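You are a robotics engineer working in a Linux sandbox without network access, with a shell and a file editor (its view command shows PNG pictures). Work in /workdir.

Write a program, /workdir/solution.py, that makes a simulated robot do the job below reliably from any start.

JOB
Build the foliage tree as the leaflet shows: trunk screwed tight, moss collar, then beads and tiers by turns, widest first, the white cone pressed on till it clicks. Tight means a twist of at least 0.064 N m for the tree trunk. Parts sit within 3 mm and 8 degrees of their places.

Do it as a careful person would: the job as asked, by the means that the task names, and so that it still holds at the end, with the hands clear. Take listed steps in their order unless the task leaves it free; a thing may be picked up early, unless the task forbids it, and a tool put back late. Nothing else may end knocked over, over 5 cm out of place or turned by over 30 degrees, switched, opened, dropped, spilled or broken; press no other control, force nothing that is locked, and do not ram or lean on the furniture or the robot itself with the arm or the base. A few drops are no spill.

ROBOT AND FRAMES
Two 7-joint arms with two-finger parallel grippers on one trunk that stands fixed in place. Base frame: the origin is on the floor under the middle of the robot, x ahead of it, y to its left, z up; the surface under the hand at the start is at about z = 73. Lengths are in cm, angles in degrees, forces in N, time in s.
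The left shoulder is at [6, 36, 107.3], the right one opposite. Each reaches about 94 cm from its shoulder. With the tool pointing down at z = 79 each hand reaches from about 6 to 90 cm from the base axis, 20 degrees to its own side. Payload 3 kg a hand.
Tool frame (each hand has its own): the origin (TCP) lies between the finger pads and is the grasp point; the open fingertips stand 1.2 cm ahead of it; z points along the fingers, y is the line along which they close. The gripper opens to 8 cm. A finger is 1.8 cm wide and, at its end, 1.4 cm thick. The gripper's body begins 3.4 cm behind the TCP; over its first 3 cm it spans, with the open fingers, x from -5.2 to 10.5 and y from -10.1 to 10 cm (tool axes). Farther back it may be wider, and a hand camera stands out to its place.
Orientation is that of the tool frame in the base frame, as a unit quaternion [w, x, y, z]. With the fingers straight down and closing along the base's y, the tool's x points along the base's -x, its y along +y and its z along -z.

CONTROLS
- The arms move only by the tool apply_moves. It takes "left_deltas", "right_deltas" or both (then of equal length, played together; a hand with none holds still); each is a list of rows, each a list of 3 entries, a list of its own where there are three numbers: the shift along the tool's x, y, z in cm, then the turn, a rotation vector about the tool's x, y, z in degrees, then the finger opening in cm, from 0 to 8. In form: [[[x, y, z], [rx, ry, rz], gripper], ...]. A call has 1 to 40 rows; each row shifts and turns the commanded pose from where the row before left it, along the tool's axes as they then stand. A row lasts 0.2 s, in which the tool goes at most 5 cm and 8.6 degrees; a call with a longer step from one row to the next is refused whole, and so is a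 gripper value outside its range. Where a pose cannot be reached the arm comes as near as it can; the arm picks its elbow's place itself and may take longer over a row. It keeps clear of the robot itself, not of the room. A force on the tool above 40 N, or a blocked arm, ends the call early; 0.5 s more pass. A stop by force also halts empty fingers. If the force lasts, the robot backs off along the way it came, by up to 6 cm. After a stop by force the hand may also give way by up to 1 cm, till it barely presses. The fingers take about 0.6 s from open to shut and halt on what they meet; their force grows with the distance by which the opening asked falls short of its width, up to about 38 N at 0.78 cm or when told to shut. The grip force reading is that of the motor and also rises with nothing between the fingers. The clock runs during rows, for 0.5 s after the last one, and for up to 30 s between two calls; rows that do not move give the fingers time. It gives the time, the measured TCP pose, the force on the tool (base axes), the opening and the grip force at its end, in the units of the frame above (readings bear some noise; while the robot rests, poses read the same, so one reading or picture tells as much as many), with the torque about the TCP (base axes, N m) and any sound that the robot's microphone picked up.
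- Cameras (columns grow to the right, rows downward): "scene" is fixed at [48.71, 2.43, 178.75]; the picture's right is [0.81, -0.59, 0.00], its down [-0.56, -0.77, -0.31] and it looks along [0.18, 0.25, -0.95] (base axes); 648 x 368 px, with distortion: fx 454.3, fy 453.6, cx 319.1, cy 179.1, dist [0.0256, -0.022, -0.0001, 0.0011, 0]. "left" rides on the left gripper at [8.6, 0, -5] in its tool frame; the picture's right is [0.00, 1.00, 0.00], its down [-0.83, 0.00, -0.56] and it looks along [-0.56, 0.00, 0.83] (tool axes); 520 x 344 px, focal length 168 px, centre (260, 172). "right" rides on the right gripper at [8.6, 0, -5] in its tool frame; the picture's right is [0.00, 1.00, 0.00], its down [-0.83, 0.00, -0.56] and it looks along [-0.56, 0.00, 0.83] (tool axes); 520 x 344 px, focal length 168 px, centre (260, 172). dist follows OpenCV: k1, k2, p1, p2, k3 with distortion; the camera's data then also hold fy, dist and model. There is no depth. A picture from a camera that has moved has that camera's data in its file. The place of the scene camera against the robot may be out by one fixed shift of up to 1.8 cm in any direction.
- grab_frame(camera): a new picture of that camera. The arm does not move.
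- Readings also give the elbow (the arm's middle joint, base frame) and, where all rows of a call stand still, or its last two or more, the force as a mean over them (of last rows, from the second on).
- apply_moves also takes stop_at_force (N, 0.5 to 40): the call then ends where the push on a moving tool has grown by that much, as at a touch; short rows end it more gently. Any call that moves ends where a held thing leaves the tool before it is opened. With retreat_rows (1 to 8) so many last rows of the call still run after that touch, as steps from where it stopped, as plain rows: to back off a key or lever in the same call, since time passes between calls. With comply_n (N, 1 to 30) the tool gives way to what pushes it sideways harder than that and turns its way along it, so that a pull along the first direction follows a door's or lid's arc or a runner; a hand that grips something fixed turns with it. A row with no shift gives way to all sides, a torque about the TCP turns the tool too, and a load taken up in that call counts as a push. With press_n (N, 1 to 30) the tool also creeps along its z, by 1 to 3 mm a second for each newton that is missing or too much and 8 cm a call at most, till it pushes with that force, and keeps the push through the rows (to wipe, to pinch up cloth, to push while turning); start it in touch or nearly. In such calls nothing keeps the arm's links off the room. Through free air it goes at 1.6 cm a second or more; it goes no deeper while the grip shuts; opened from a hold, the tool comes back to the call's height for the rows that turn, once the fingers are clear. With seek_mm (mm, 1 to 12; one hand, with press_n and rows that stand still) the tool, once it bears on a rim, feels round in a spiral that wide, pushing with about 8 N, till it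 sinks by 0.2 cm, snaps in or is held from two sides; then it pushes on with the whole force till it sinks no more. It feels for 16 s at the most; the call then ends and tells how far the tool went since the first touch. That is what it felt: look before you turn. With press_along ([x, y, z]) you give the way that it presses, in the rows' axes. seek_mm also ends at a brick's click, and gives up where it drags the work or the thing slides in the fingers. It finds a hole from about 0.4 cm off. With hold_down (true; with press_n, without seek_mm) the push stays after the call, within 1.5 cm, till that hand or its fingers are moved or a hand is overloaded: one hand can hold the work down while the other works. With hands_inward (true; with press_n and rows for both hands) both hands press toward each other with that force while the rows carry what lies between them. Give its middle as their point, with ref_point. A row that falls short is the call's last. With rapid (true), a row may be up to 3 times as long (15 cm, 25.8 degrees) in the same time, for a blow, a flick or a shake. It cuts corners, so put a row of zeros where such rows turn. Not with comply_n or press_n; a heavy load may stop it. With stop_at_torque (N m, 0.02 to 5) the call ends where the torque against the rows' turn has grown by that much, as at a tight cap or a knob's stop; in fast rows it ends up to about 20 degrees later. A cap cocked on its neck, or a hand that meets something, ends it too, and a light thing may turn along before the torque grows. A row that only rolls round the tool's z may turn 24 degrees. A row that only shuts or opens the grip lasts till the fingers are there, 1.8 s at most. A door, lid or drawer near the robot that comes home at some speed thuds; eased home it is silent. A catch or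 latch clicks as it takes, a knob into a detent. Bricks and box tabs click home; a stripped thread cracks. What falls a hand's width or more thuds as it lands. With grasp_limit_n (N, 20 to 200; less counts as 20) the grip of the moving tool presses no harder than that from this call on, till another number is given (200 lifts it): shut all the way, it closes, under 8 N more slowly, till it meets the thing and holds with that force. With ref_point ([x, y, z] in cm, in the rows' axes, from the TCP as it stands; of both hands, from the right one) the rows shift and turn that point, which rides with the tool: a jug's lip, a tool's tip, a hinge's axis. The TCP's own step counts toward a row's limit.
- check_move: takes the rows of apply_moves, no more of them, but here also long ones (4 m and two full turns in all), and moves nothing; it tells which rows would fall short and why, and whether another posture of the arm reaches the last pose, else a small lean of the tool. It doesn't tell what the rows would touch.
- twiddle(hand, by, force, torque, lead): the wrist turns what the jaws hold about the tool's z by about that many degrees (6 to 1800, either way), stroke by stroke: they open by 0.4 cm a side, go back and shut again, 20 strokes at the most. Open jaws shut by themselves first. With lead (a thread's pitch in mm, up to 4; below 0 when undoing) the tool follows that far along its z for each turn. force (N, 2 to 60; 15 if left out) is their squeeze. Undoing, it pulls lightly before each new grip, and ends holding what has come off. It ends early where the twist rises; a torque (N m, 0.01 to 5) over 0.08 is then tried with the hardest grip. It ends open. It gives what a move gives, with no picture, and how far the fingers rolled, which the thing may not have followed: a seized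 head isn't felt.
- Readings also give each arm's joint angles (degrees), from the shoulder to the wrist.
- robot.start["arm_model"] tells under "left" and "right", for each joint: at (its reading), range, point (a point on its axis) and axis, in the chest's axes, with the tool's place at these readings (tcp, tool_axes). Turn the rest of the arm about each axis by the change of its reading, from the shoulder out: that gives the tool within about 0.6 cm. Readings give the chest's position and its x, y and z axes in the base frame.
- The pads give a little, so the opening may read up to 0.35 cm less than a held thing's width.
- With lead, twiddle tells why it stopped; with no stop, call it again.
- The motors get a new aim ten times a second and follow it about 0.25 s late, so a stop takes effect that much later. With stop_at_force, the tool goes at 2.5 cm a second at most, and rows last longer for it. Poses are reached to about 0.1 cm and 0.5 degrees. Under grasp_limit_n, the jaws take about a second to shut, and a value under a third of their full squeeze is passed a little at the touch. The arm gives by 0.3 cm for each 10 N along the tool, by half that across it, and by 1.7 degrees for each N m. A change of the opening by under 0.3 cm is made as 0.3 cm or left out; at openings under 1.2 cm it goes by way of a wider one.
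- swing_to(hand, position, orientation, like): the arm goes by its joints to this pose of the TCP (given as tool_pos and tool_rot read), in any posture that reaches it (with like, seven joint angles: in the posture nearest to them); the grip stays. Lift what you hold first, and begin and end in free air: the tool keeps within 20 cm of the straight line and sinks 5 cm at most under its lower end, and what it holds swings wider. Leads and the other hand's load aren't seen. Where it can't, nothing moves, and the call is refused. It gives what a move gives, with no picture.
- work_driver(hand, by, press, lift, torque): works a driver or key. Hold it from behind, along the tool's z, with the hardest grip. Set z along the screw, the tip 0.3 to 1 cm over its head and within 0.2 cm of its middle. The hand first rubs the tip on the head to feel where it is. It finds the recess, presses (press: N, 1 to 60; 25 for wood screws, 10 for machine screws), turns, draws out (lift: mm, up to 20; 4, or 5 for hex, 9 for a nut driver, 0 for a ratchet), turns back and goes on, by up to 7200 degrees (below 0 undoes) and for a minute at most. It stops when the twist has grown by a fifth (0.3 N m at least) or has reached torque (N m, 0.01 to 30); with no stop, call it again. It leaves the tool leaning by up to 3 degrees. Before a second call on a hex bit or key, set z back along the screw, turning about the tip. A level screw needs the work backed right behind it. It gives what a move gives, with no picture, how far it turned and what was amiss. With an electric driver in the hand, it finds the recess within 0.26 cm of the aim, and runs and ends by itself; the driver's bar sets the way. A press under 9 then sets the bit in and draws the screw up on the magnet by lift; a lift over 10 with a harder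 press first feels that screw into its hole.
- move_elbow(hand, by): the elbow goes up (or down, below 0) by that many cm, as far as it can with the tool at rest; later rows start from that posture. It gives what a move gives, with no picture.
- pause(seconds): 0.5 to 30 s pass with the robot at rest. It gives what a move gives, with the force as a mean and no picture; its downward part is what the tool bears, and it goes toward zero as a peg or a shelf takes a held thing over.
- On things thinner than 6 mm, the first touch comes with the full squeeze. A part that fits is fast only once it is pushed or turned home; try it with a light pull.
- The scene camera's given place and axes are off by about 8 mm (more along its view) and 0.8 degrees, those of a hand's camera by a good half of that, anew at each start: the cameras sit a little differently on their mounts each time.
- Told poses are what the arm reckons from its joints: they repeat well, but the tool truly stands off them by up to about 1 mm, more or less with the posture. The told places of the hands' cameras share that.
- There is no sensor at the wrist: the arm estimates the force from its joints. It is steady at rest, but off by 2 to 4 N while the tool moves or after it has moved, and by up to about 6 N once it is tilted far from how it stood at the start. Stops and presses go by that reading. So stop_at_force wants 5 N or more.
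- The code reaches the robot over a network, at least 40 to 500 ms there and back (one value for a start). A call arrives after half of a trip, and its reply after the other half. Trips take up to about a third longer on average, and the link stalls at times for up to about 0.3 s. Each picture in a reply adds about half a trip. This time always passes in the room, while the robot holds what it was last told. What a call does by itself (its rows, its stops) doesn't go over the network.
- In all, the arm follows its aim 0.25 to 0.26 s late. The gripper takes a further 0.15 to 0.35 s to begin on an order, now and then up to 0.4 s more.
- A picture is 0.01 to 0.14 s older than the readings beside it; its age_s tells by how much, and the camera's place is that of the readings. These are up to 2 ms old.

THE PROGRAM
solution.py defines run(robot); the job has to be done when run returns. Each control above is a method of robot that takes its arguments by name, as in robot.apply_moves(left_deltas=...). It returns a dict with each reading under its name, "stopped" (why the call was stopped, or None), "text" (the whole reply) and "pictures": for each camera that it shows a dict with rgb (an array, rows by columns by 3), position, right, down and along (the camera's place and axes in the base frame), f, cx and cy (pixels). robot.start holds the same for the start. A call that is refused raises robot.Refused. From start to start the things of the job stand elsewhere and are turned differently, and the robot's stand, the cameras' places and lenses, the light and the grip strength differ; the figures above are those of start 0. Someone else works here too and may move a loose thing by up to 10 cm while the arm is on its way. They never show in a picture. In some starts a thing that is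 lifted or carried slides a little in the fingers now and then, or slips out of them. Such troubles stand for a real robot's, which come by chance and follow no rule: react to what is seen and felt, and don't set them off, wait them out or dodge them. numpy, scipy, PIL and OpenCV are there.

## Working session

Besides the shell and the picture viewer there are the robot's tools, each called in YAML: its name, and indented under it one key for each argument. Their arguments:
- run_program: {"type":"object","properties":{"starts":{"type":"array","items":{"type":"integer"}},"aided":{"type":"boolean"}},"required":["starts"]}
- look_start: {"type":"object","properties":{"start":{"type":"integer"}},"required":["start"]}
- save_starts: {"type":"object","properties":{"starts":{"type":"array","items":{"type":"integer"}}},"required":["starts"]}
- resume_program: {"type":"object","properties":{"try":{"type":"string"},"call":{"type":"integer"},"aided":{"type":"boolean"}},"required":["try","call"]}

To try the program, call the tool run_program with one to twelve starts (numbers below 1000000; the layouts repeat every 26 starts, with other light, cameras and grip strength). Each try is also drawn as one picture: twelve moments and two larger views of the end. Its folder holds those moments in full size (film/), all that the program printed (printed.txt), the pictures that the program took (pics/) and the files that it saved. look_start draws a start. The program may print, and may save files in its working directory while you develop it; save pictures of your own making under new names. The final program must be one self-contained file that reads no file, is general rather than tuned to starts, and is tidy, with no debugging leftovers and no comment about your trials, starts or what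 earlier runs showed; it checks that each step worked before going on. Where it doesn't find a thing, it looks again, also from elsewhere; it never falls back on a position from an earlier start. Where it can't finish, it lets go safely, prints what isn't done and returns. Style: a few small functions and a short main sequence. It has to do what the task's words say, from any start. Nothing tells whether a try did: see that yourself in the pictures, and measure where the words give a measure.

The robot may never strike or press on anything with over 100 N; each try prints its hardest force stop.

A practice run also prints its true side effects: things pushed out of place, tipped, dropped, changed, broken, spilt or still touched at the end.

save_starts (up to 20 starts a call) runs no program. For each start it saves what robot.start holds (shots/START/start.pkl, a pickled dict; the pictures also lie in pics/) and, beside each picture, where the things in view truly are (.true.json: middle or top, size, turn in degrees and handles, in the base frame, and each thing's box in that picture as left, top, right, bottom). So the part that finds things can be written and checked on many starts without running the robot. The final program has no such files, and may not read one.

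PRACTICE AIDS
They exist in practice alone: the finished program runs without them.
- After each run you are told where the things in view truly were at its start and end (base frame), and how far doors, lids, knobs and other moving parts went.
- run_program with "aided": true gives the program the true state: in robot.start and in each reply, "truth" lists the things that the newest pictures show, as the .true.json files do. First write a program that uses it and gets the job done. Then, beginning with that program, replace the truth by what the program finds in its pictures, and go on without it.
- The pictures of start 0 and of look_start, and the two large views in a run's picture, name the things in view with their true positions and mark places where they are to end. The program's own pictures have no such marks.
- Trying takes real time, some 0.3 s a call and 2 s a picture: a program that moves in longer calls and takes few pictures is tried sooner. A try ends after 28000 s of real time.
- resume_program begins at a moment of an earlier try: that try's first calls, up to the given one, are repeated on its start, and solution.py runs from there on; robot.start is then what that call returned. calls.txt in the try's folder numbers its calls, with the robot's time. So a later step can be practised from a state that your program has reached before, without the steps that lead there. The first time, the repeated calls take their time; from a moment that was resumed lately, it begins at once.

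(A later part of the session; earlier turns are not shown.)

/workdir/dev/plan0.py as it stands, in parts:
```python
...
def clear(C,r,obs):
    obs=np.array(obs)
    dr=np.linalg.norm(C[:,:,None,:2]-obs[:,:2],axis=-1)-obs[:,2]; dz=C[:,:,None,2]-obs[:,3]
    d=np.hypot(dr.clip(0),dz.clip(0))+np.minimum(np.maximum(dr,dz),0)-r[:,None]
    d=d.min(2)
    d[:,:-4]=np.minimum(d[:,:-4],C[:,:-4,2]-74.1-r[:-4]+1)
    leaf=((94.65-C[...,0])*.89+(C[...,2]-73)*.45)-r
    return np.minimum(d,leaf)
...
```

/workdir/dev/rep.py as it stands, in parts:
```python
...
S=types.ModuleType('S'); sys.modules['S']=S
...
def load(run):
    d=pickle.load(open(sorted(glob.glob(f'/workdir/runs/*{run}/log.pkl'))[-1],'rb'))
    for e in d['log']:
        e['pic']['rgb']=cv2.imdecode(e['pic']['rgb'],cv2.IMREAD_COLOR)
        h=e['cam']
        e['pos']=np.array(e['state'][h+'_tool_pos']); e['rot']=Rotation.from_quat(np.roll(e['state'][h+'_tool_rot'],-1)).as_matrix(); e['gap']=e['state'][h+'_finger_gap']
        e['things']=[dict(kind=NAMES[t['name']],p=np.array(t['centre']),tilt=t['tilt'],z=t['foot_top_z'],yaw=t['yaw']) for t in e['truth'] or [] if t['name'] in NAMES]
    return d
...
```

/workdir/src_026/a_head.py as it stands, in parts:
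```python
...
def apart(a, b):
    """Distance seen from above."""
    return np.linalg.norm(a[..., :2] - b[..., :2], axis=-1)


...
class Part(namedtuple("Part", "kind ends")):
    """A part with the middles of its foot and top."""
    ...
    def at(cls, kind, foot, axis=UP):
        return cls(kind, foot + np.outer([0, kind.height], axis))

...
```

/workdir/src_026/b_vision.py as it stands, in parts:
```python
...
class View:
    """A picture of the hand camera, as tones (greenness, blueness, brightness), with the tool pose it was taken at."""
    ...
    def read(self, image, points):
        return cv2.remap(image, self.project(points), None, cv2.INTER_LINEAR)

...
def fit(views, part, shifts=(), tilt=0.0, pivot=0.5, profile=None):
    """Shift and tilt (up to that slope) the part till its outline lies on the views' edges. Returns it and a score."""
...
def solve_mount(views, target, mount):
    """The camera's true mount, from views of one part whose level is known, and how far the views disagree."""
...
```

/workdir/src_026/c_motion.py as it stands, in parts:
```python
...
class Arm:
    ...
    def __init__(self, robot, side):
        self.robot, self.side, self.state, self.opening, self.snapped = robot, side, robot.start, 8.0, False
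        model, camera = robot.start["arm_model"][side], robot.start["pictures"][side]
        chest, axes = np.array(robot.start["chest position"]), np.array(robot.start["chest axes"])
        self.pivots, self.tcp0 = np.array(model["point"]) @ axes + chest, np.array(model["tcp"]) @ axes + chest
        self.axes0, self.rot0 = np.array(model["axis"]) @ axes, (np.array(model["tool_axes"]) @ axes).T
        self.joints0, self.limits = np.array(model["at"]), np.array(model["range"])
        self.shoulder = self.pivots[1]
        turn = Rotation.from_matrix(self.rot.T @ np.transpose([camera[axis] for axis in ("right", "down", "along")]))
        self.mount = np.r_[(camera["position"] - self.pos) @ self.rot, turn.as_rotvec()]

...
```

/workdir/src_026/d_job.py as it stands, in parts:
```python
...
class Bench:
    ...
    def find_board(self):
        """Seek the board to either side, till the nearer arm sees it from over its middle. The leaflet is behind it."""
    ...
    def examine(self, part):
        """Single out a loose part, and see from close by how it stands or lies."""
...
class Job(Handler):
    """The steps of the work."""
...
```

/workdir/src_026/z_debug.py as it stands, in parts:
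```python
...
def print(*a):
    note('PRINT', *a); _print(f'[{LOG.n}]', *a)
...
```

View /workdir/pics/v.png

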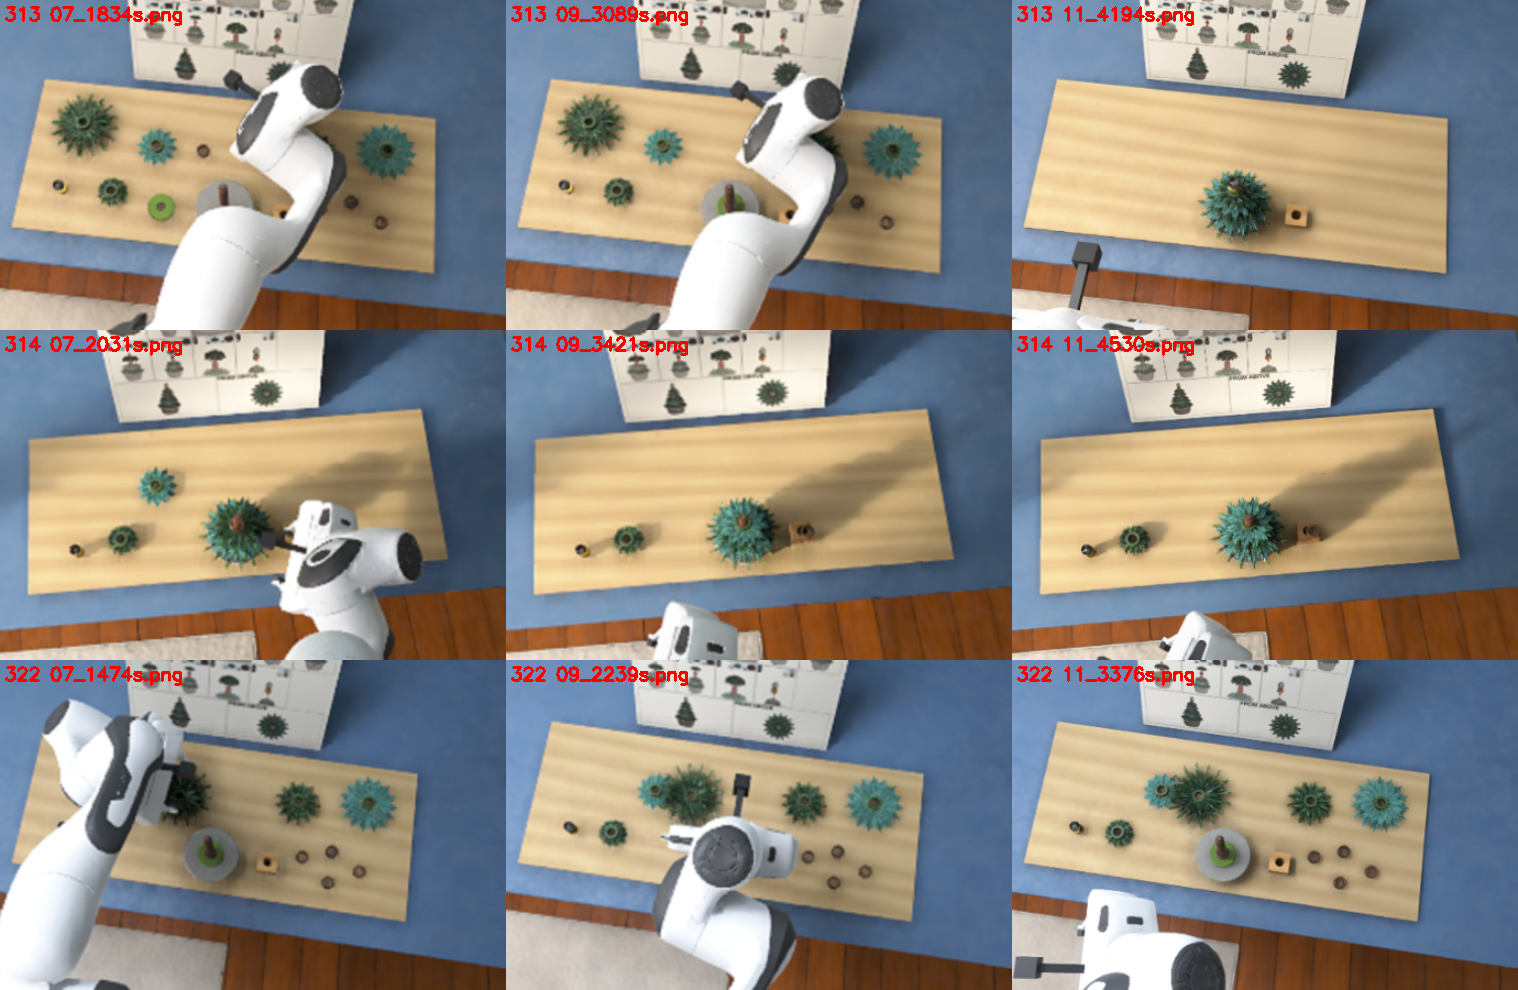

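```bash
cd /workdir; cat > dev/near.py <<'EOF'
"""near.py RUNDIR x y z from to [n]: crops of the hand pictures round a point."""
import glob,cv2,json,numpy as np,os,sys
d=glob.glob(f'/workdir/runs/*{sys.argv[1]}')[-1]; P=np.array(list(map(float,sys.argv[2:5]))); a,b=int(sys.argv[5]),int(sys.argv[6]); n=int(sys.argv[7]) if len(sys.argv)>7 else 12
half=float(os.environ.get('H',9)); far=float(os.environ.get('FAR',26))
num=lambda f:int(os.path.basename(f).split('_')[0]); ims=[]; last=None
for f in sorted(glob.glob(d+'/pics/*_left.png')+glob.glob(d+'/pics/*_right.png'),key=num):
    if not a<=num(f)<=b: continue
    c=json.load(open(f[:-4]+'.json')); p=P-c['position']; z=p@c['along']
    if z<2 or np.linalg.norm(p)>far or c['position']==last: continue
    u,v=260+168*(p@c['right'])/z,172+168*(p@c['down'])/z
    if not(20<u<500 and 20<v<300): continue
    last=c['position']; r=168*half/z; im=cv2.imread(f)
    im=cv2.warpAffine(im,np.array([[180/r,0,180-180*u/r],[0,180/r,180-180*v/r]]),(360,360),flags=cv2.INTER_CUBIC); cv2.putText(im,os.path.basename(f)[:-4],(4,20),0,.6,(0,0,255),2); ims.append(im)
print(len(ims)); ims=[ims[int(i)] for i in np.linspace(0,len(ims)-1,min(n,len(ims)))]; ims+=[ims[0]*0]*(-len(ims)%4)
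cv2.imwrite('/workdir/pics/v.png',np.vstack([np.hstack(ims[i:i+4]) for i in range(0,len(ims),4)]))
EOF
python dev/near.py 026_start322 79.6 34.8 75.3 480 700 8
```

```text
17
```

View /workdir/pics/v.png

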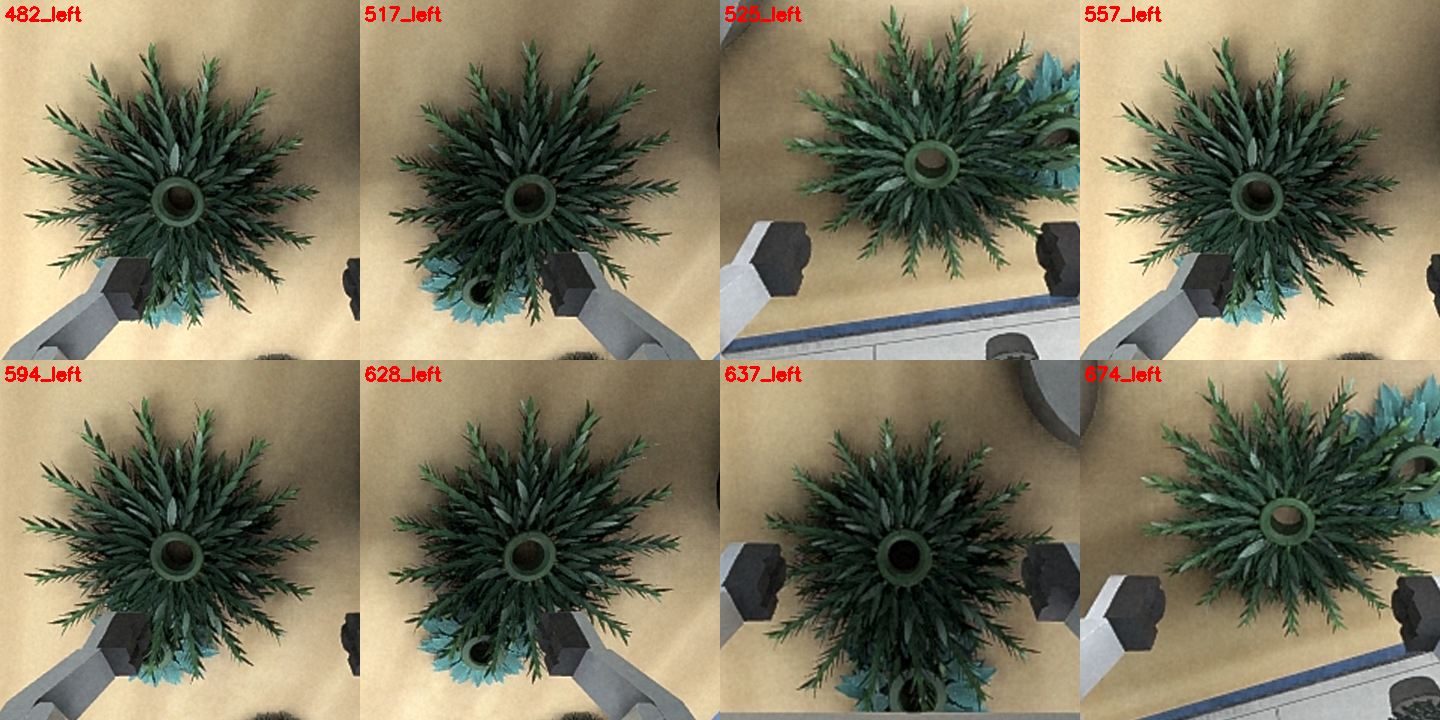

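```bash
cd /workdir; cat dev/t50.py; cd dev; python t50.py 2>&1 | cut -c1-210 | tail -70
```

```text
from rep import *
import re,os
for r in sorted(glob.glob('/workdir/runs/0[12]*_start*')):
    if not os.path.exists(r+'/notes.txt') or int(os.path.basename(r)[:3])<15: continue
    N=open(r+'/notes.txt').read().split('\n')
    ev=[]
    for k,l in enumerate(N):
        m=re.match(r'  #(\d+) \S+ (\w+) (\S+) \[([^\]]*)\]',l)
        if m: last=(int(m[1]),m[2],np.array(eval(m[4])))
        if m and 'held thing left' in l: ev.append((*last,'real'))
        if l.startswith('PRINT TEST DROP'): ev.append((*last,'test'))
    if not ev: continue
    d=pickle.load(open(r+'/log.pkl','rb')); L=d['log']
    for n,how,pos,kind in ev:
        a=[e for e in L if e['n']<n and e['tag'].startswith('survey')][-3:]; b=[e for e in L if e['n']>n and e['tag'].startswith('survey')][:3]
        name=[f['kind'] for f in d['fits'] if f['tag'].endswith('take') and L[f['pic']]['n']<n]
        if not b or not name or not b[0]['truth']: continue
        name=name[-1]
        def lst(es): return [(np.array(t['centre']),t['tilt']) for e in es for t in e['truth'] if NAMES.get(t['name'])==name]
        new=[(p,t) for p,t in lst(b) if min([np.linalg.norm(p-q) for q,_ in lst(a)]+[9])>0.4]
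        if new and S.apart(new[0][0],np.array([67.7,27.5]))<0.5 and kind=='test': continue
        print(os.path.basename(r)[:3],r.split('start')[1],kind,how,name[:9],'from',pos.round(0),*(('to',new[0][0],'tilt',new[0][1],'d %.0f'%S.apart(new[0][0],pos),'axis %.0f'%S.apart(new[0][0],np.array([67.7,27.5]))) if new else ('?',)))
018 119 real apply white con from [65. -3. 91.] to [55.8 -6.3 74. ] tilt 95 d 10 axis 36
018 2 real apply bead from [80. 22. 85.] ?
018 2 test apply bead from [80. 22. 85.] ?
018 2 test apply white con from [65. -4. 92.] to [65.4 -3.9 76.2] tilt 0 d 0 axis 31
018 2 test apply trunk from [ 68.  26. 100.] to [78.6 17.1 74.9] tilt 90 d 14 axis 15
018 4 real swing bead from [ 77.  14. 103.] to [77.  14.6 75.2] tilt 25 d 1 axis 16
018 4 test apply white con from [85. 31. 96.] ?
018 4 test apply moss coll from [67. 40. 91.] ?
018 5 test apply bead from [65.  4. 98.] to [65.3  4.  74.7] tilt 0 d 0 axis 24
018 5 test apply white con from [85. 30. 97.] to [78.6 35.4 75.1] tilt 90 d 8 axis 13
022 10 test apply trunk from [ 67.  16. 101.] ?
022 2 test apply white con from [68. 59. 98.] to [68.5 59.2 76.2] tilt 0 d 0 axis 32
022 2 test apply bead from [ 80.  22. 101.] ?
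022 2 test apply trunk from [68. 27. 99.] to [71.  17.9 77.1] tilt 111 d 9 axis 10
022 2 real apply trunk from [65. 66. 91.] to [65.6 64.7 81.7] tilt 0 d 1 axis 37
022 206 test apply trunk from [68. 25. 97.] to [67.9 25.2 85.7] tilt 0 d 0 axis 2
022 206 real apply wide tier from [ 84.  -4. 103.] ?
022 219 test apply bead from [ 80.  22. 102.] ?
022 219 test apply white con from [68. 27. 98.] to [73.  17.8 75.1] tilt 90 d 10 axis 11
022 226 real apply white con from [67. 59. 94.] to [69.3 61.2 75.1] tilt 90 d 3 axis 34
022 226 test apply bead from [68. 28. 99.] to [67.9 36.4 74.7] tilt 0 d 8 axis 9
022 226 test apply bead from [68. 28. 98.] to [100.7  70.3  74.2] tilt 90 d 53 axis 54
022 226 real apply wide tier from [84. -3. 90.] ?
022 226 real swing wide tier from [ 83.   2. 104.] to [83.5  4.7 76.1] tilt 11 d 3 axis 28
022 226 test apply bead from [68. 28. 98.] to [89.2 83.8 74.2] tilt 90 d 59 axis 60
022 230 test apply narrowest from [68. 28. 99.] to [65.8 35.6 75.2] tilt 0 d 8 axis 8
022 230 real apply narrowest from [ 68.  28. 103.] to [65.8 35.6 75.2] tilt 0 d 8 axis 8
022 230 real swing narrowest from [ 69.  40. 103.] to [68.6 40.6 75.2] tilt 0 d 1 axis 13
022 5 test apply white con from [85. 30. 96.] to [83.3 33.2 75.1] tilt 95 d 4 axis 17
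022 5 test apply bead from [80. 27. 90.] ?
022 5 test apply bead from [79. 33. 99.] ?
022 5 real apply wide tier from [ 84.  -4. 103.] ?
022 5 test apply bead from [ 80.  22. 101.] ?
022 5 test apply bead from [72.  3. 96.] ?
022 5 test apply bead from [80. 22. 94.] ?
022 9 test apply white con from [68. 60. 98.] to [68.2 59.8 76.2] tilt 0 d 0 axis 32
022 9 test apply widest ti from [83. 58. 93.] ?
022 9 test apply wide tier from [84. -3. 95.] ?
022 9 test apply middle ti from [82. 11. 94.] ?
022 9 test apply narrow ti from [80. 43. 99.] ?
022 9 test apply narrowest from [69. 50. 98.] ?
022 9 real apply narrowest from [ 69.  50. 103.] ?
023 240 test apply trunk from [ 65.  28. 102.] to [65.5 28.1 85.7] tilt 0 d 0 axis 2
023 241 real apply bead from [65.  4. 85.] to [64.9  4.2 74.7] tilt 0 d 0 axis 23
023 241 test apply trunk from [ 66.  28. 102.] to [65.4 27.7 85.7] tilt 0 d 0 axis 2
023 241 real apply trunk from [ 68.  27. 101.] to [79.8 21.8 74.9] tilt 90 d 13 axis 13
023 242 real apply white con from [ 86.  30. 103.] to [93.4 23.2 74. ] tilt 95 d 11 axis 26
023 242 test apply trunk from [ 65.  27. 102.] to [65.3 27.1 85.7] tilt 0 d 0 axis 2
023 242 real apply wide tier from [84. -3. 90.] ?
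023 242 test apply bead from [68. 28. 98.] to [75.1  1.3 74.7] tilt 180 d 27 axis 27
023 242 real swing bead from [ 72.   3. 103.] to [75.1  1.3 74.7] tilt 180 d 3 axis 27
023 242 test apply bead from [ 68.  28. 102.] ?
023 243 real apply trunk from [68. 16. 98.] to [67.7 14.2 83.3] tilt 15 d 2 axis 13
023 243 real swing white con from [ 69.  51. 103.] to [82.8 51.1 75.1] tilt 95 d 14 axis 28
023 244 real apply bead from [69. -3. 89.] to [69.  -3.2 74.7] tilt 0 d 0 axis 31
023 244 real apply wide tier from [68. 27. 98.] to [67.7 27.4 83.4] tilt 0 d 0 axis 0
023 246 real swing widest ti from [ 68.  27. 103.] to [67.6 27.5 80.5] tilt 0 d 0 axis 0
023 249 real swing bead from [ 78.  19. 102.] to [70.3 34.7 74.7] tilt 0 d 18 axis 8
023 249 real swing widest ti from [ 75.  35. 104.] to [73.5 33.3 77.8] tilt 22 d 2 axis 8
024 252 test apply widest ti from [ 65.  29. 102.] to [36.4 50.1  1.5] tilt 180 d 35 axis 39
024 253 test apply widest ti from [ 65.  32. 102.] to [56.9 45.4 74.3] tilt 174 d 16 axis 21
024 254 test apply moss coll from [ 67.  25. 102.] to [57.  17.9 73.5] tilt 0 d 12 axis 14
024 254 test apply bead from [ 70.  32. 102.] to [69.6 37.7 74.7] tilt 180 d 5 axis 10
024 254 test apply bead from [ 56.  27. 102.] to [56.3 27.5 73.6] tilt 0 d 0 axis 11
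024 254 test apply bead from [ 56.  31. 102.] to [56.2 31.4 73.6] tilt 0 d 0 axis 12
024 255 test apply moss coll from [ 66.  30. 102.] to [32.9 61.9  0.9] tilt 180 d 46 axis 49
024 259 real swing narrowest from [ 70.  47. 103.] to [69.7 47.2 75.2] tilt 0 d 0 axis 20
024 261 real apply bead from [77. 20. 91.] to [76.4 20.  74.7] tilt 0 d 1 axis 11
024 261 real apply trunk from [ 68.  27. 103.] to [71.4 35.5 77.4] tilt 114 d 9 axis 9
024 262 real swing wide tier from [ 83.  -0. 104.] to [83.8 -0.5 74.9] tilt 0 d 0 axis 32
```

```bash
cd /workdir; H=13 FAR=45 python dev/near.py 026_start314 68.5 16 76 620 1150 12
```

```text
83
```

View /workdir/pics/v.png

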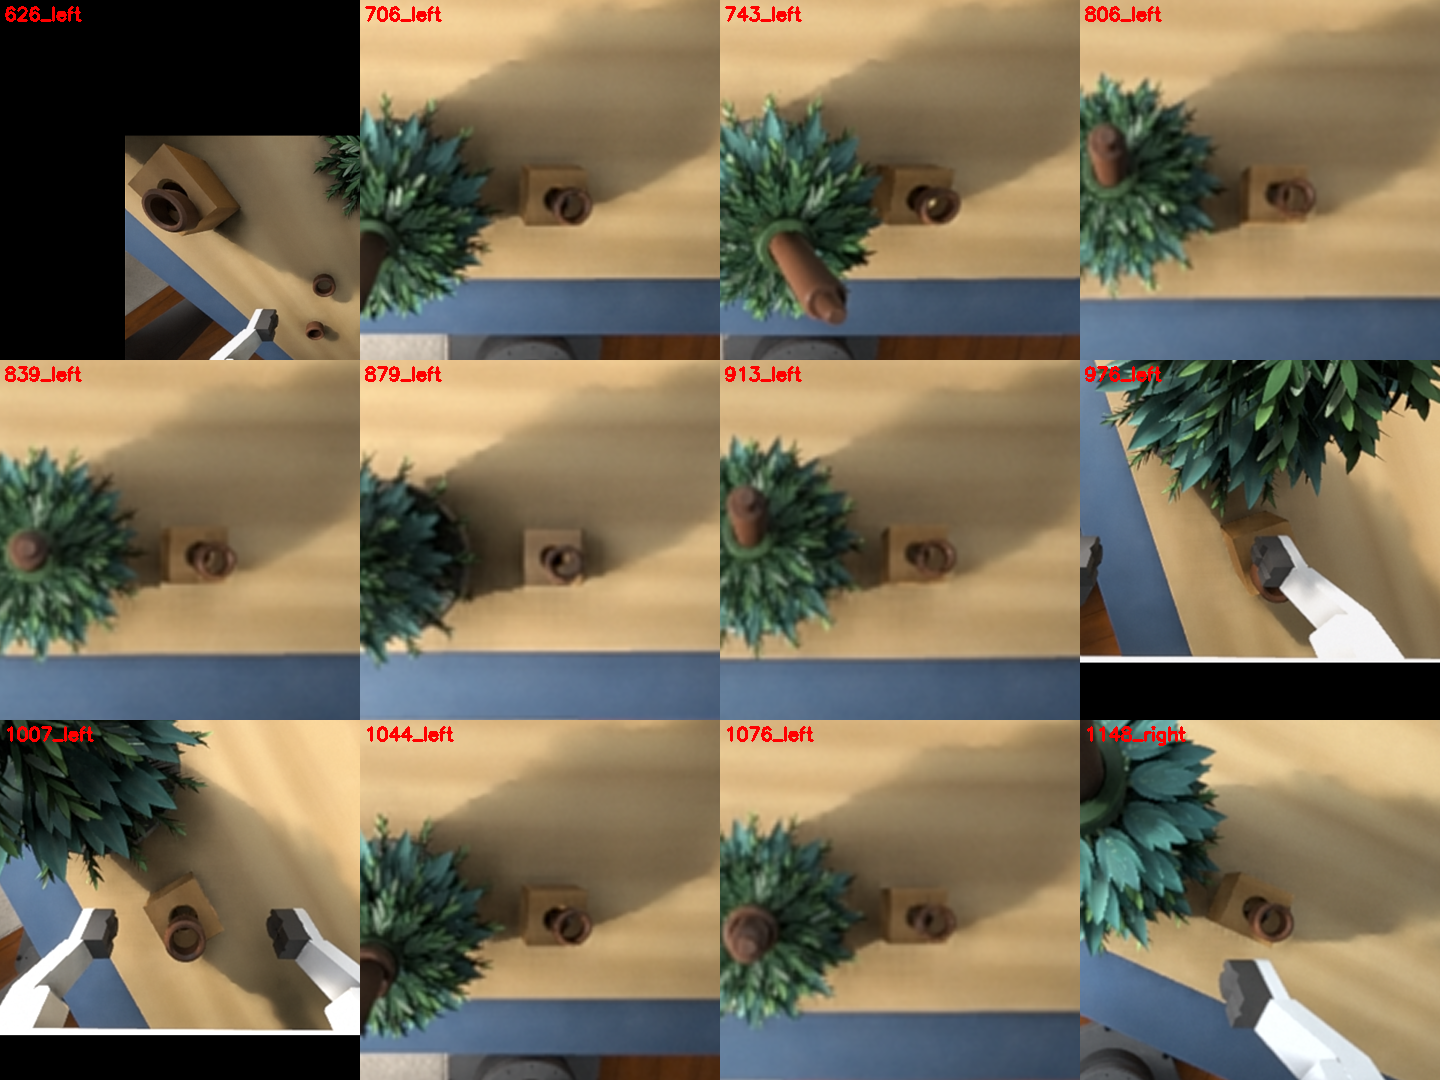

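```bash
cd /workdir; python - <<'EOF'
import glob,cv2,json,numpy as np,os
num=lambda f:int(os.path.basename(f).split('_')[0])
d='runs/026_start313'; ims=[]; last=-99
for f in sorted(glob.glob(d+'/pics/*_left.png'),key=num):
    c=json.load(open(f[:-4]+'.json'))
    if c['along'][2]<-.99 and abs(c['position'][1]-27.5)<3 and c['position'][2]>108 and num(f)>last+20:
        last=num(f); im=cv2.imread(f)[80:260,60:460]; cv2.putText(im,str(last),(4,20),0,.6,(0,0,255),2); ims.append(im)
print(len(ims)); ims=ims[:12]
cv2.imwrite('pics/v.png',np.vstack([np.hstack(ims[i:i+3]) for i in range(0,12,3)]))
EOF
```

```text
51
```

View /workdir/pics/v.png

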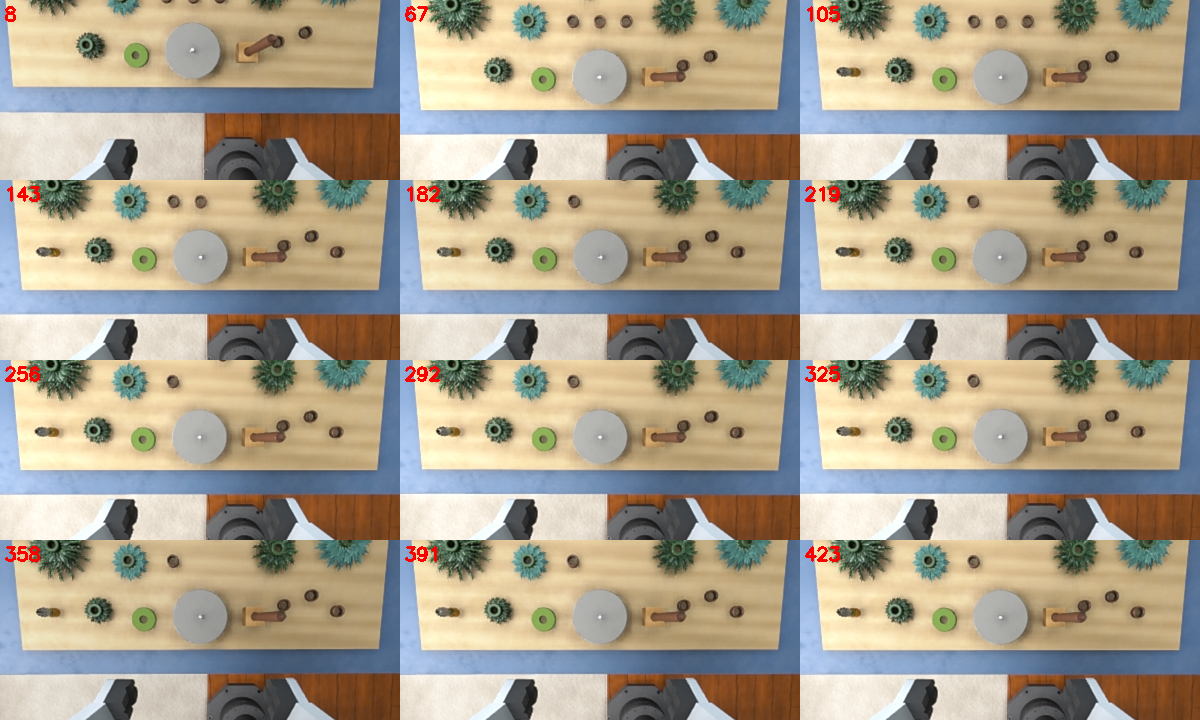

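```bash
cd /workdir/dev; cat > off.py <<'EOF'
"""Offline replay of an unaided run's pictures."""
from rep import *
import json
num=lambda f:int(os.path.basename(f).split('_')[0])
class Run:
    def __init__(s,name):
        s.d=glob.glob(f'/workdir/runs/*{name}')[-1]; st=name.split('start')[1]
        s.start=pickle.load(open(f'/workdir/shots/{st}/start.pkl','rb'))
        s.job=j=S.Job(types.SimpleNamespace(start=s.start)); s.told={a.side:a.mount.copy() for a in (j.arm,j.idle)}
        calls=[l.split() for l in open(s.d+'/calls.txt')]
        s.files=sorted(glob.glob(s.d+'/pics/*_left.png')+glob.glob(s.d+'/pics/*_right.png'),key=num)
        s.cams={num(f):json.load(open(f[:-4]+'.json')) for f in s.files if 'left' in f or 0}
        ks=sorted(s.cams); s.still=[b for a,b in zip(ks,ks[1:]) if s.cams[a]['position']==s.cams[b]['position'] and b-a<3]
        s.ks=ks
    def view(s,n,mount=None,side='left'):
        f=f'{s.d}/pics/{n:03d}_{side}'; c=json.load(open(f+'.json')); c['rgb']=cv2.imread(f+'.png')[...,::-1].copy(); t=s.told[side]
        rot=Rotation.from_matrix(np.transpose([c[a] for a in ('right','down','along')])).as_matrix()@Rotation.from_rotvec(t[3:]).as_matrix().T
        v=S.View(c,np.array(c['position'])-rot@t[:3],rot,s.job.arm.mount if mount is None else mount); v.rgb=c['rgb']; v.n=n; return v
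EOF
python - <<'EOF'
from off import *
import subprocess
d=glob.glob('/workdir/runs/026_start314')[0]
for f in sorted(glob.glob(d+'/pics/*_left.json'),key=num)[:30]:
    c=json.load(open(f)); print(num(f),c['position'],c['along'])
print(open(d+'/calls.txt').read().replace(' s ',' ').split('\n')[:66])
EOF
```

```text
0 [36.5, 39.71, 115.6] [0.5619, -0.0006, -0.8273]
6 [62.43, 25.89, 111.74] [-0.0737, -0.0042, -0.9973]
9 [66.51, 25.95, 111.8] [-0.0741, -0.0039, -0.9973]
13 [66.6, 26.03, 111.82] [-0.0741, -0.0042, -0.9973]
16 [66.45, 49.5, 111.78] [-0.075, -0.0155, -0.9971]
20 [66.76, 3.63, 111.76] [-0.0748, -0.0037, -0.9972]
26 [69.3, 47.16, 96.1] [-0.1747, -0.5365, -0.8256]
30 [64.5, 48.73, 87.17] [-0.175, -0.5364, -0.8256]
34 [74.01, 45.62, 87.16] [-0.1746, -0.5368, -0.8255]
38 [69.39, 47.18, 83.1] [-0.1747, -0.5363, -0.8258]
45 [62.84, 32.32, 97.76] [0.2045, 0.3556, -0.912]
49 [67.16, 29.86, 88.72] [0.2041, 0.3555, -0.9121]
53 [58.48, 34.92, 88.69] [0.2081, 0.3492, -0.9137]
57 [62.76, 32.45, 84.74] [0.208, 0.3492, -0.9136]
66 [66.64, 26.06, 111.72] [-0.0773, 0.0005, -0.997]
69 [66.37, 49.48, 111.84] [-0.0683, -0.0143, -0.9975]
73 [66.75, 3.57, 111.76] [-0.0792, -0.0018, -0.9969]
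78 [91.28, 34.49, 89.37] [-0.3304, 0.0021, -0.9438]
82 [91.2, 26.44, 89.3] [-0.3259, -0.001, -0.9454]
88 [92.51, 33.56, 86.75] [-0.3778, -0.1671, -0.9107]
106 [66.67, 26.12, 111.8] [-0.0719, -0.0015, -0.9975]
109 [66.43, 49.42, 111.82] [-0.073, -0.0151, -0.9972]
113 [66.74, 3.58, 111.72] [-0.0767, 0.0004, -0.9971]
118 [84.61, 16.01, 86.32] [-0.0349, 0.3253, -0.945]
121 [76.65, 15.1, 86.31] [-0.0352, 0.3251, -0.945]
128 [74.82, 27.22, 86.59] [0.2731, -0.3071, -0.9117]
144 [66.58, 26.04, 111.82] [-0.0707, -0.0017, -0.9975]
147 [66.37, 49.52, 111.8] [-0.07, -0.0158, -0.9974]
151 [66.77, 3.64, 111.8] [-0.0745, -0.0048, -0.9973]
156 [85.76, 31.35, 86.39] [-0.3288, -0.0019, -0.9445]
['1 0.8 apply_moves', '2 3.6 apply_moves', '3 7.8 swing_to', '4 8.9 pause', '5 9.1 grab_frame', '6 10.2 swing_to', '7 11.4 pause', '8 11.5 grab_frame', '9 12.4 swing_to', '10 13.6 pause', '11 13.7 grab_frame', '12 15.3 swing_to', '13 16.5 pause', '14 16.6 grab_frame', '15 19.1 swing_to', '16 20.2 pause', '17 20.4 grab_frame', '18 24.5 swing_to', '19 30.0 apply_moves', '20 31.1 pause', '21 31.2 grab_frame', '22 36.0 apply_moves', '23 37.1 pause', '24 37.2 grab_frame', '25 42.0 apply_moves', '26 43.1 pause', '27 43.2 grab_frame', '28 46.5 apply_moves', '29 47.6 pause', '30 47.7 grab_frame', '31 50.0 apply_moves', '32 54.6 swing_to', '33 60.0 apply_moves', '34 61.2 pause', '35 61.3 grab_frame', '36 66.1 apply_moves', '37 67.2 pause', '38 67.3 grab_frame', '39 72.0 apply_moves', '40 73.2 pause', '41 73.3 grab_frame', '42 76.5 apply_moves', '43 77.6 pause', '44 77.7 grab_frame', '45 83.1 apply_moves', '46 84.2 pause', '47 85.3 apply_moves', '48 87.7 apply_moves', '49 93.4 swing_to', '50 94.5 pause', '51 94.6 grab_frame', '52 96.1 swing_to', '53 97.2 pause', '54 97.4 grab_frame', '55 99.9 swing_to', '56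 101.0 pause', '57 101.1 grab_frame', '58 104.7 swing_to', '59 113.6 apply_moves', '60 114.8 pause', '61 114.9 grab_frame', '62 118.8 apply_moves', '63 119.9 pause', '64 120.0 grab_frame', '65 122.1 apply_moves', '66 123.4 swing_to']
```

save_starts:
  starts: [313,314,318,322]

```text
shots/313: start.pkl, pics/000_scene.true.json, pics/000_right.true.json, pics/000_left.true.json
shots/314: start.pkl, pics/000_scene.true.json, pics/000_right.true.json, pics/000_left.true.json
shots/318: start.pkl, pics/000_scene.true.json, pics/000_right.true.json, pics/000_left.true.json
shots/322: start.pkl, pics/000_scene.true.json, pics/000_right.true.json, pics/000_left.true.json
```

```bash
cd /workdir/dev; cat >> off.py <<'EOF'
    def prepare(s):
        j=s.job; high=[k for k in s.ks if k and s.cams[k]['position'][2]>110 and s.cams[k]['along'][2]<-.98]
        first=next(k for k in s.ks if k and k not in high); i=s.ks.index(first)
        it=iter([k for k in high if k<first]); j.look_down=lambda aim: s.view(next(it)); j.change_hands=lambda: None; j.find_board(); j.survey(False)
        collar=next(p for p in j.loose if p.kind is S.COLLAR); collar=S.fit(j.views,collar,[*(1.5*S.LEVEL),3*S.UP])[0]
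        j.arm.mount,w=S.solve_mount([s.view(k) for k in s.ks[i:i+8]],S.Part.at(S.COLLAR,np.r_[collar.foot[:2],74.1]),j.arm.mount); j.calibrated=True
        s.surveys=[s.ks[n:n+3] for n in range(i,len(s.ks)-2) if all(k in high for k in s.ks[n:n+3]) and s.cams[s.ks[n+1]]['position'][1]>s.cams[s.ks[n]]['position'][1]+10>s.cams[s.ks[n+2]]['position'][1]+20]
        s.survey(s.surveys[0],0); return j
    def survey(s,ks,done):
        j=s.job; it=iter(ks); j.look_down=lambda aim: s.view(next(it)); j.done=done; j.survey(done>0); return j.loose
EOF
python - <<'EOF'
from off import *
r=Run('026_start313'); j=r.prepare(); print(j.middle,j.half,j.holder)
for ks in r.surveys[:6]:
    L=r.survey(ks,0); print(ks,[(p.kind.name[:4],*p.foot[:2].round(1).tolist()) for p in L if p.kind in (S.BEAD,S.CONE)])
r=Run('026_start314'); j=r.prepare(); print(j.middle,j.half,j.holder); j.base=np.array([67.7,27.5])
sp=j.spot; log=[]
def spot(kind,*a,**k):
    o=sp(kind,*a,**k); kind is S.BEAD and log.append(round(o[1],2)); return o
j.spot=spot
for ks in r.surveys:
    if ks[0]<600 or ks[0]>1500: continue
    done=6 if ks[0]<720 else 8 if ks[0]<950 else 10
    log.clear(); L=r.survey(ks,done); f,sc=S.fit(j.views,S.Part.at(S.BEAD,np.r_[j.holder[0][:2],77.1]),1.8*S.LEVEL)
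    print(ks,done,[p.foot.round(1).tolist() for p in L if p.kind is S.BEAD],log[:3],'| on holder',f.foot,round(sc,2))
EOF
```

```text
[76.92 27.62  0.  ] [15.88 40.62] [(np.float64(68.54164123535156), np.float64(15.7435302734375), 3, 77.1)]
[67, 70, 74] [('bead', 79.8, 27.5), ('bead', 70.5, 9.0), ('bead', 72.3, 3.2), ('bead', 79.8, 21.7), ('bead', 79.8, 33.5), ('whit', 85.0, 30.5)]
[105, 108, 112] [('bead', 72.3, 3.2), ('bead', 79.8, 27.5), ('bead', 79.8, 21.7), ('bead', 70.5, 9.0), ('bead', 79.8, 33.5), ('whit', 69.0, 59.7)]
[143, 146, 150] [('bead', 69.0, -2.8), ('bead', 79.8, 27.5), ('bead', 72.3, 3.2), ('bead', 70.5, 9.0), ('bead', 79.8, 33.5), ('whit', 69.0, 59.7)]
[182, 186, 189] [('bead', 69.0, -2.8), ('bead', 85.5, 22.5), ('bead', 70.5, 9.0), ('bead', 72.3, 3.2), ('bead', 79.8, 33.5), ('whit', 69.0, 59.7)]
[219, 222, 226] [('bead', 86.8, 24.2), ('bead', 69.0, -2.8), ('bead', 72.3, 3.2), ('bead', 70.5, 9.0), ('bead', 79.8, 33.5), ('whit', 68.8, 59.7)]
[256, 259, 262] [('bead', 69.0, -2.8), ('bead', 85.5, 22.5), ('bead', 70.5, 9.0), ('bead', 72.3, 3.2), ('bead', 79.8, 33.5), ('whit', 69.0, 59.7)]
[75.73 25.85  0.  ] [16.16 40.91] [(np.float64(67.57548808325416), np.float64(14.839476053799004), 3, 77.1)]
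[607, 611, 614] 6 [[67.6, -3.2, 74.1], [72.3, 2.6, 74.1], [67.8, 19.8, 74.4]] [np.float32(0.9), np.float32(0.63), np.float32(0.26)] | on holder [67.34 14.86 77.1 ] 0.51
[659, 662, 665] 6 [[67.6, -3.2, 74.1], [66.6, 19.6, 76.4]] [np.float32(0.9), np.float32(0.24), np.float32(0.24)] | on holder [67.33 14.82 77.1 ] 0.54
[710, 713, 716] 6 [[67.6, -3.2, 74.1], [66.6, 19.8, 76.4]] [np.float32(0.85), np.float32(0.24), np.float32(0.24)] | on holder [67.33 14.91 77.1 ] 0.53
[750, 753, 756] 8 [[67.6, -3.2, 74.1]] [np.float32(0.9), np.float32(0.26), np.float32(0.26)] | on holder [67.38 14.84 77.1 ] 0.53
[806, 809, 812] 8 [[67.6, -2.9, 74.1], [66.3, 20.3, 77.4]] [np.float32(0.84), np.float32(0.24), np.float32(0.24)] | on holder [67.5  14.73 77.1 ] 0.61
[839, 842, 845] 8 [[67.6, -3.2, 74.1], [67.3, 19.8, 76.4]] [np.float32(0.9), np.float32(0.24), np.float32(0.24)] | on holder [67.36 14.88 77.1 ] 0.52
[873, 876, 879] 8 [[67.6, -2.9, 74.1], [66.8, 19.6, 75.4]] [np.float32(0.89), np.float32(0.27), np.float32(0.3)] | on holder [67.34 14.84 77.1 ] 0.52
[913, 916, 919] 8 [[67.6, -2.9, 74.1], [66.8, 19.8, 76.4]] [np.float32(0.86), np.float32(0.23), np.float32(0.23)] | on holder [67.39 14.82 77.1 ] 0.6
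[966, 969, 972] 10 [[66.8, 19.8, 76.4]] [np.float32(0.27), np.float32(0.27), np.float32(0.27)] | on holder [67.35 14.81 77.1 ] 0.51
[993, 996, 999] 10 [[66.3, 20.1, 77.4]] [np.float32(0.27), np.float32(0.26), np.float32(0.28)] | on holder [67.37 14.84 77.1 ] 0.52
[1021, 1024, 1027] 10 [[67.1, 19.8, 76.4]] [np.float32(0.21), np.float32(0.21), np.float32(0.23)] | on holder [67.29 14.81 77.1 ] 0.62
[1048, 1051, 1054] 10 [[67.1, 19.8, 75.4]] [np.float32(0.26), np.float32(0.26), np.float32(0.32)] | on holder [67.32 14.7  77.1 ] 0.52
[1076, 1079, 1082] 10 [[66.6, 19.6, 75.4]] [np.float32(0.28), np.float32(0.3), np.float32(0.35)] | on holder [67.39 14.83 77.1 ] 0.54
[1129, 1132, 1135] 10 [[66.8, 20.1, 77.4]] [np.float32(0.26), np.float32(0.25), np.float32(0.26)] | on holder [68.21 15.01 77.1 ] 0.61
[1169, 1172, 1175] 10 [[66.6, 19.6, 75.4]] [np.float32(0.22), np.float32(0.27), np.float32(0.31)] | on holder [67.41 14.76 77.1 ] 0.52
[1208, 1211, 1214] 10 [[66.6, 19.8, 76.4]] [np.float32(0.27), np.float32(0.27), np.float32(0.26)] | on holder [67.16 14.63 77.1 ] 0.5
[1248, 1251, 1254] 10 [[66.6, 19.6, 75.4]] [np.float32(0.26), np.float32(0.26), np.float32(0.31)] | on holder [68.2  14.97 77.1 ] 0.62
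[1281, 1284, 1287] 10 [[66.3, 19.6, 75.4]] [np.float32(0.23), np.float32(0.27), np.float32(0.32)] | on holder [67.54 15.19 77.1 ] 0.49
[1317, 1320, 1323] 10 [[66.8, 19.8, 76.4]] [np.float32(0.25), np.float32(0.29), np.float32(0.37)] | on holder [67.16 14.67 77.1 ] 0.53
[1356, 1359, 1362] 10 [[67.3, 19.8, 76.4]] [np.float32(0.25), np.float32(0.24), np.float32(0.3)] | on holder [68.18 14.99 77.1 ] 0.62
[1396, 1399, 1402] 10 [] [np.float32(0.25), np.float32(0.25), np.float32(0.28)] | on holder [67.45 14.74 77.1 ] 0.52
[1431, 1434, 1437] 10 [[66.3, 19.8, 77.4]] [np.float32(0.26), np.float32(0.25), np.float32(0.27)] | on holder [67.28 14.63 77.1 ] 0.5
[1471, 1474, 1477] 10 [[66.6, 19.8, 76.4]] [np.float32(0.26), np.float32(0.26), np.float32(0.26)] | on holder [68.2  14.98 77.1 ] 0.61
```

```bash
cd /workdir/dev; python - <<'EOF'
from off import *
r=Run('026_start314'); j=r.prepare(); j.base=np.array([67.7,27.5]); j.holder=[(67.7,16,3,77.1)]
f0=S.fit; sc=[]
def fit(*a,**k):
    o=f0(*a,**k); sc.append(round(float(o[1]),2)); return o
S.fit=fit
for ks in r.surveys:
    if ks[0]<600 or ks[0]>1330: continue
    done=6 if ks[0]<720 else 8 if ks[0]<950 else 10
    j.holder=[(67.58,14.84,3,77.1)]; L=r.survey(ks,done); j.holder=[(67.7,16,3,77.1)]
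    i=r.ks.index(ks[2]); views=[r.view(k) for k in r.ks[i+1:i+3]]; j.look_closely=lambda p: views
    if S.apart(views[0].pos,np.array([67,18]))>12: continue
    out=[]
    for p in [p for p in L if p.kind is S.BEAD and p.foot[1]>15]+[S.Part.at(S.BEAD,np.array([67.7,16,77.1]))]:
        sc.clear(); j.loose=list(L)
        try: q=j.examine(p); out.append(f'{q.foot.round(1)} {q.axis.round(1)} {max(sc)}')
        except S.Setback: out.append(f'gone {max(sc)}')
    print(ks[0],views[0].pos.round(),*out,sep=' | ')
EOF
python - <<'EOF'
import glob,re,numpy as np
from collections import defaultdict
D=defaultdict(list)
for f in sorted(glob.glob('/workdir/runs/02[2-4]_start*/notes.txt')):
    cur=[]
    for l in open(f):
        if l.startswith('FIT') and 'examine' in l.split()[1]: cur.append(float(re.search(r'score (\S+)',l)[1]))
        elif l.startswith('EXAMINED'):
            m=re.search(r'err \[([^\]]*)\]',l); e=np.linalg.norm(list(map(float,m[1].split()))) if m else 99
            D[l[9:l.index('[')].strip(),len(cur)>1,e<0.6].append((max(cur),f.split('/')[-2])); cur=[]
        elif l.startswith('SURVEY'): cur=[]
for k,v in sorted(D.items()):
    if 'tier' in k[0]: continue
    v.sort(); print(k,len(v),[a for a,_ in v[:8]],'..',v[len(v)//2][0],v[-1][0])
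EOF
```

```text
710 | [62. 20. 81.] | [66.7 20.3 77. ] [-0.9  0.4 -0.1] 0.45 | [67.4 15.3 76. ] [0. 0. 1.] 0.43
806 | [62. 21. 82.] | [66.2 21.1 78.2] [-0.9 -0.4  0.2] 0.54 | [67.6 15.1 76. ] [0. 0. 1.] 0.45
839 | [63. 19. 81.] | [66.4 20.9 78.1] [0. 0. 1.] 0.48 | [67.4 15.  77.1] [0. 0. 1.] 0.52
873 | [62. 20. 80.] | [67.5 19.2 74.1] [0. 0. 1.] 0.44 | [67.4 15.  77.2] [0. 0. 1.] 0.44
966 | [62. 19. 81.] | [67.  19.7 74.1] [0. 0. 1.] 0.46 | [67.5 15.1 77.3] [0. 0. 1.] 0.45
993 | [62. 20. 81.] | [66.6 21.  78.3] [-1.  -0.2  0.1] 0.53 | [67.4 14.9 75.3] [0. 0. 1.] 0.43
1021 | [63. 19. 81.] | [67.9 20.9 75.6] [-0.8 -0.5  0.3] 0.49 | [67.4 15.  77.2] [0. 0. 1.] 0.49
1048 | [63. 19. 81.] | [67.7 20.7 75.1] [0. 0. 1.] 0.47 | [67.4 14.9 77.1] [0. 0. 1.] 0.47
1129 | [62. 20. 82.] | [66.4 21.1 77.6] [-0.9 -0.3 -0.2] 0.54 | [67.4 14.9 75.3] [0. 0. 1.] 0.47
1169 | [62. 20. 82.] | [66.8 21.  76. ] [-0.9 -0.3 -0.2] 0.49 | [67.4 15.5 77.1] [0. 0. 1.] 0.47
1208 | [62. 20. 85.] | [67.3 20.9 76.5] [-1.   0.1  0.1] 0.54 | [67.4 15.  77.3] [0. 0. 1.] 0.5
1248 | [62. 20. 85.] | [66.8 21.4 75.9] [-0.7 -0.7  0.3] 0.55 | [68.2 15.1 77.3] [-0.9  0.5 -0.2] 0.51
1317 | [62. 20. 85.] | [67.7 20.5 77.8] [0. 0. 1.] 0.48 | [67.4 15.  77.1] [0. 0. 1.] 0.53
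('bead', False, np.True_) 290 [0.55, 0.56, 0.56, 0.56, 0.56, 0.56, 0.56, 0.56] .. 0.62 0.79
('bead', True, np.False_) 2 [0.47, 0.53] .. 0.53 0.53
('bead', True, np.True_) 3 [0.54, 0.56, 0.58] .. 0.56 0.58
('moss collar', False, np.True_) 37 [0.79, 0.83, 0.83, 0.83, 0.84, 0.86, 0.86, 0.87] .. 0.9 0.95
('trunk', False, np.False_) 1 [0.51] .. 0.51 0.51
('trunk', False, np.True_) 46 [0.59, 0.63, 0.64, 0.65, 0.65, 0.65, 0.65, 0.66] .. 0.69 0.81
('trunk', True, np.False_) 1 [0.59] .. 0.59 0.59
('trunk', True, np.True_) 7 [0.5, 0.56, 0.57, 0.58, 0.59, 0.62, 0.72] .. 0.58 0.72
('white cone', False, np.False_) 30 [0.6, 0.6, 0.61, 0.65, 0.68, 0.68, 0.69, 0.69] .. 0.71 0.75
('white cone', False, np.True_) 67 [0.57, 0.57, 0.57, 0.58, 0.58, 0.58, 0.58, 0.58] .. 0.62 0.72
('white cone', True, np.False_) 34 [0.58, 0.59, 0.6, 0.6, 0.6, 0.6, 0.6, 0.6] .. 0.63 0.77
('white cone', True, np.True_) 11 [0.6, 0.6, 0.61, 0.61, 0.61, 0.61, 0.61, 0.62] .. 0.61 0.67
```

```bash
cd /workdir; ls runs/026_start318/pics | sort -n | tail -1; H=12 FAR=60 python dev/near.py 026_start318 67.7 27.5 92 870 1300 12
```

```text
1176_left.png
25
```

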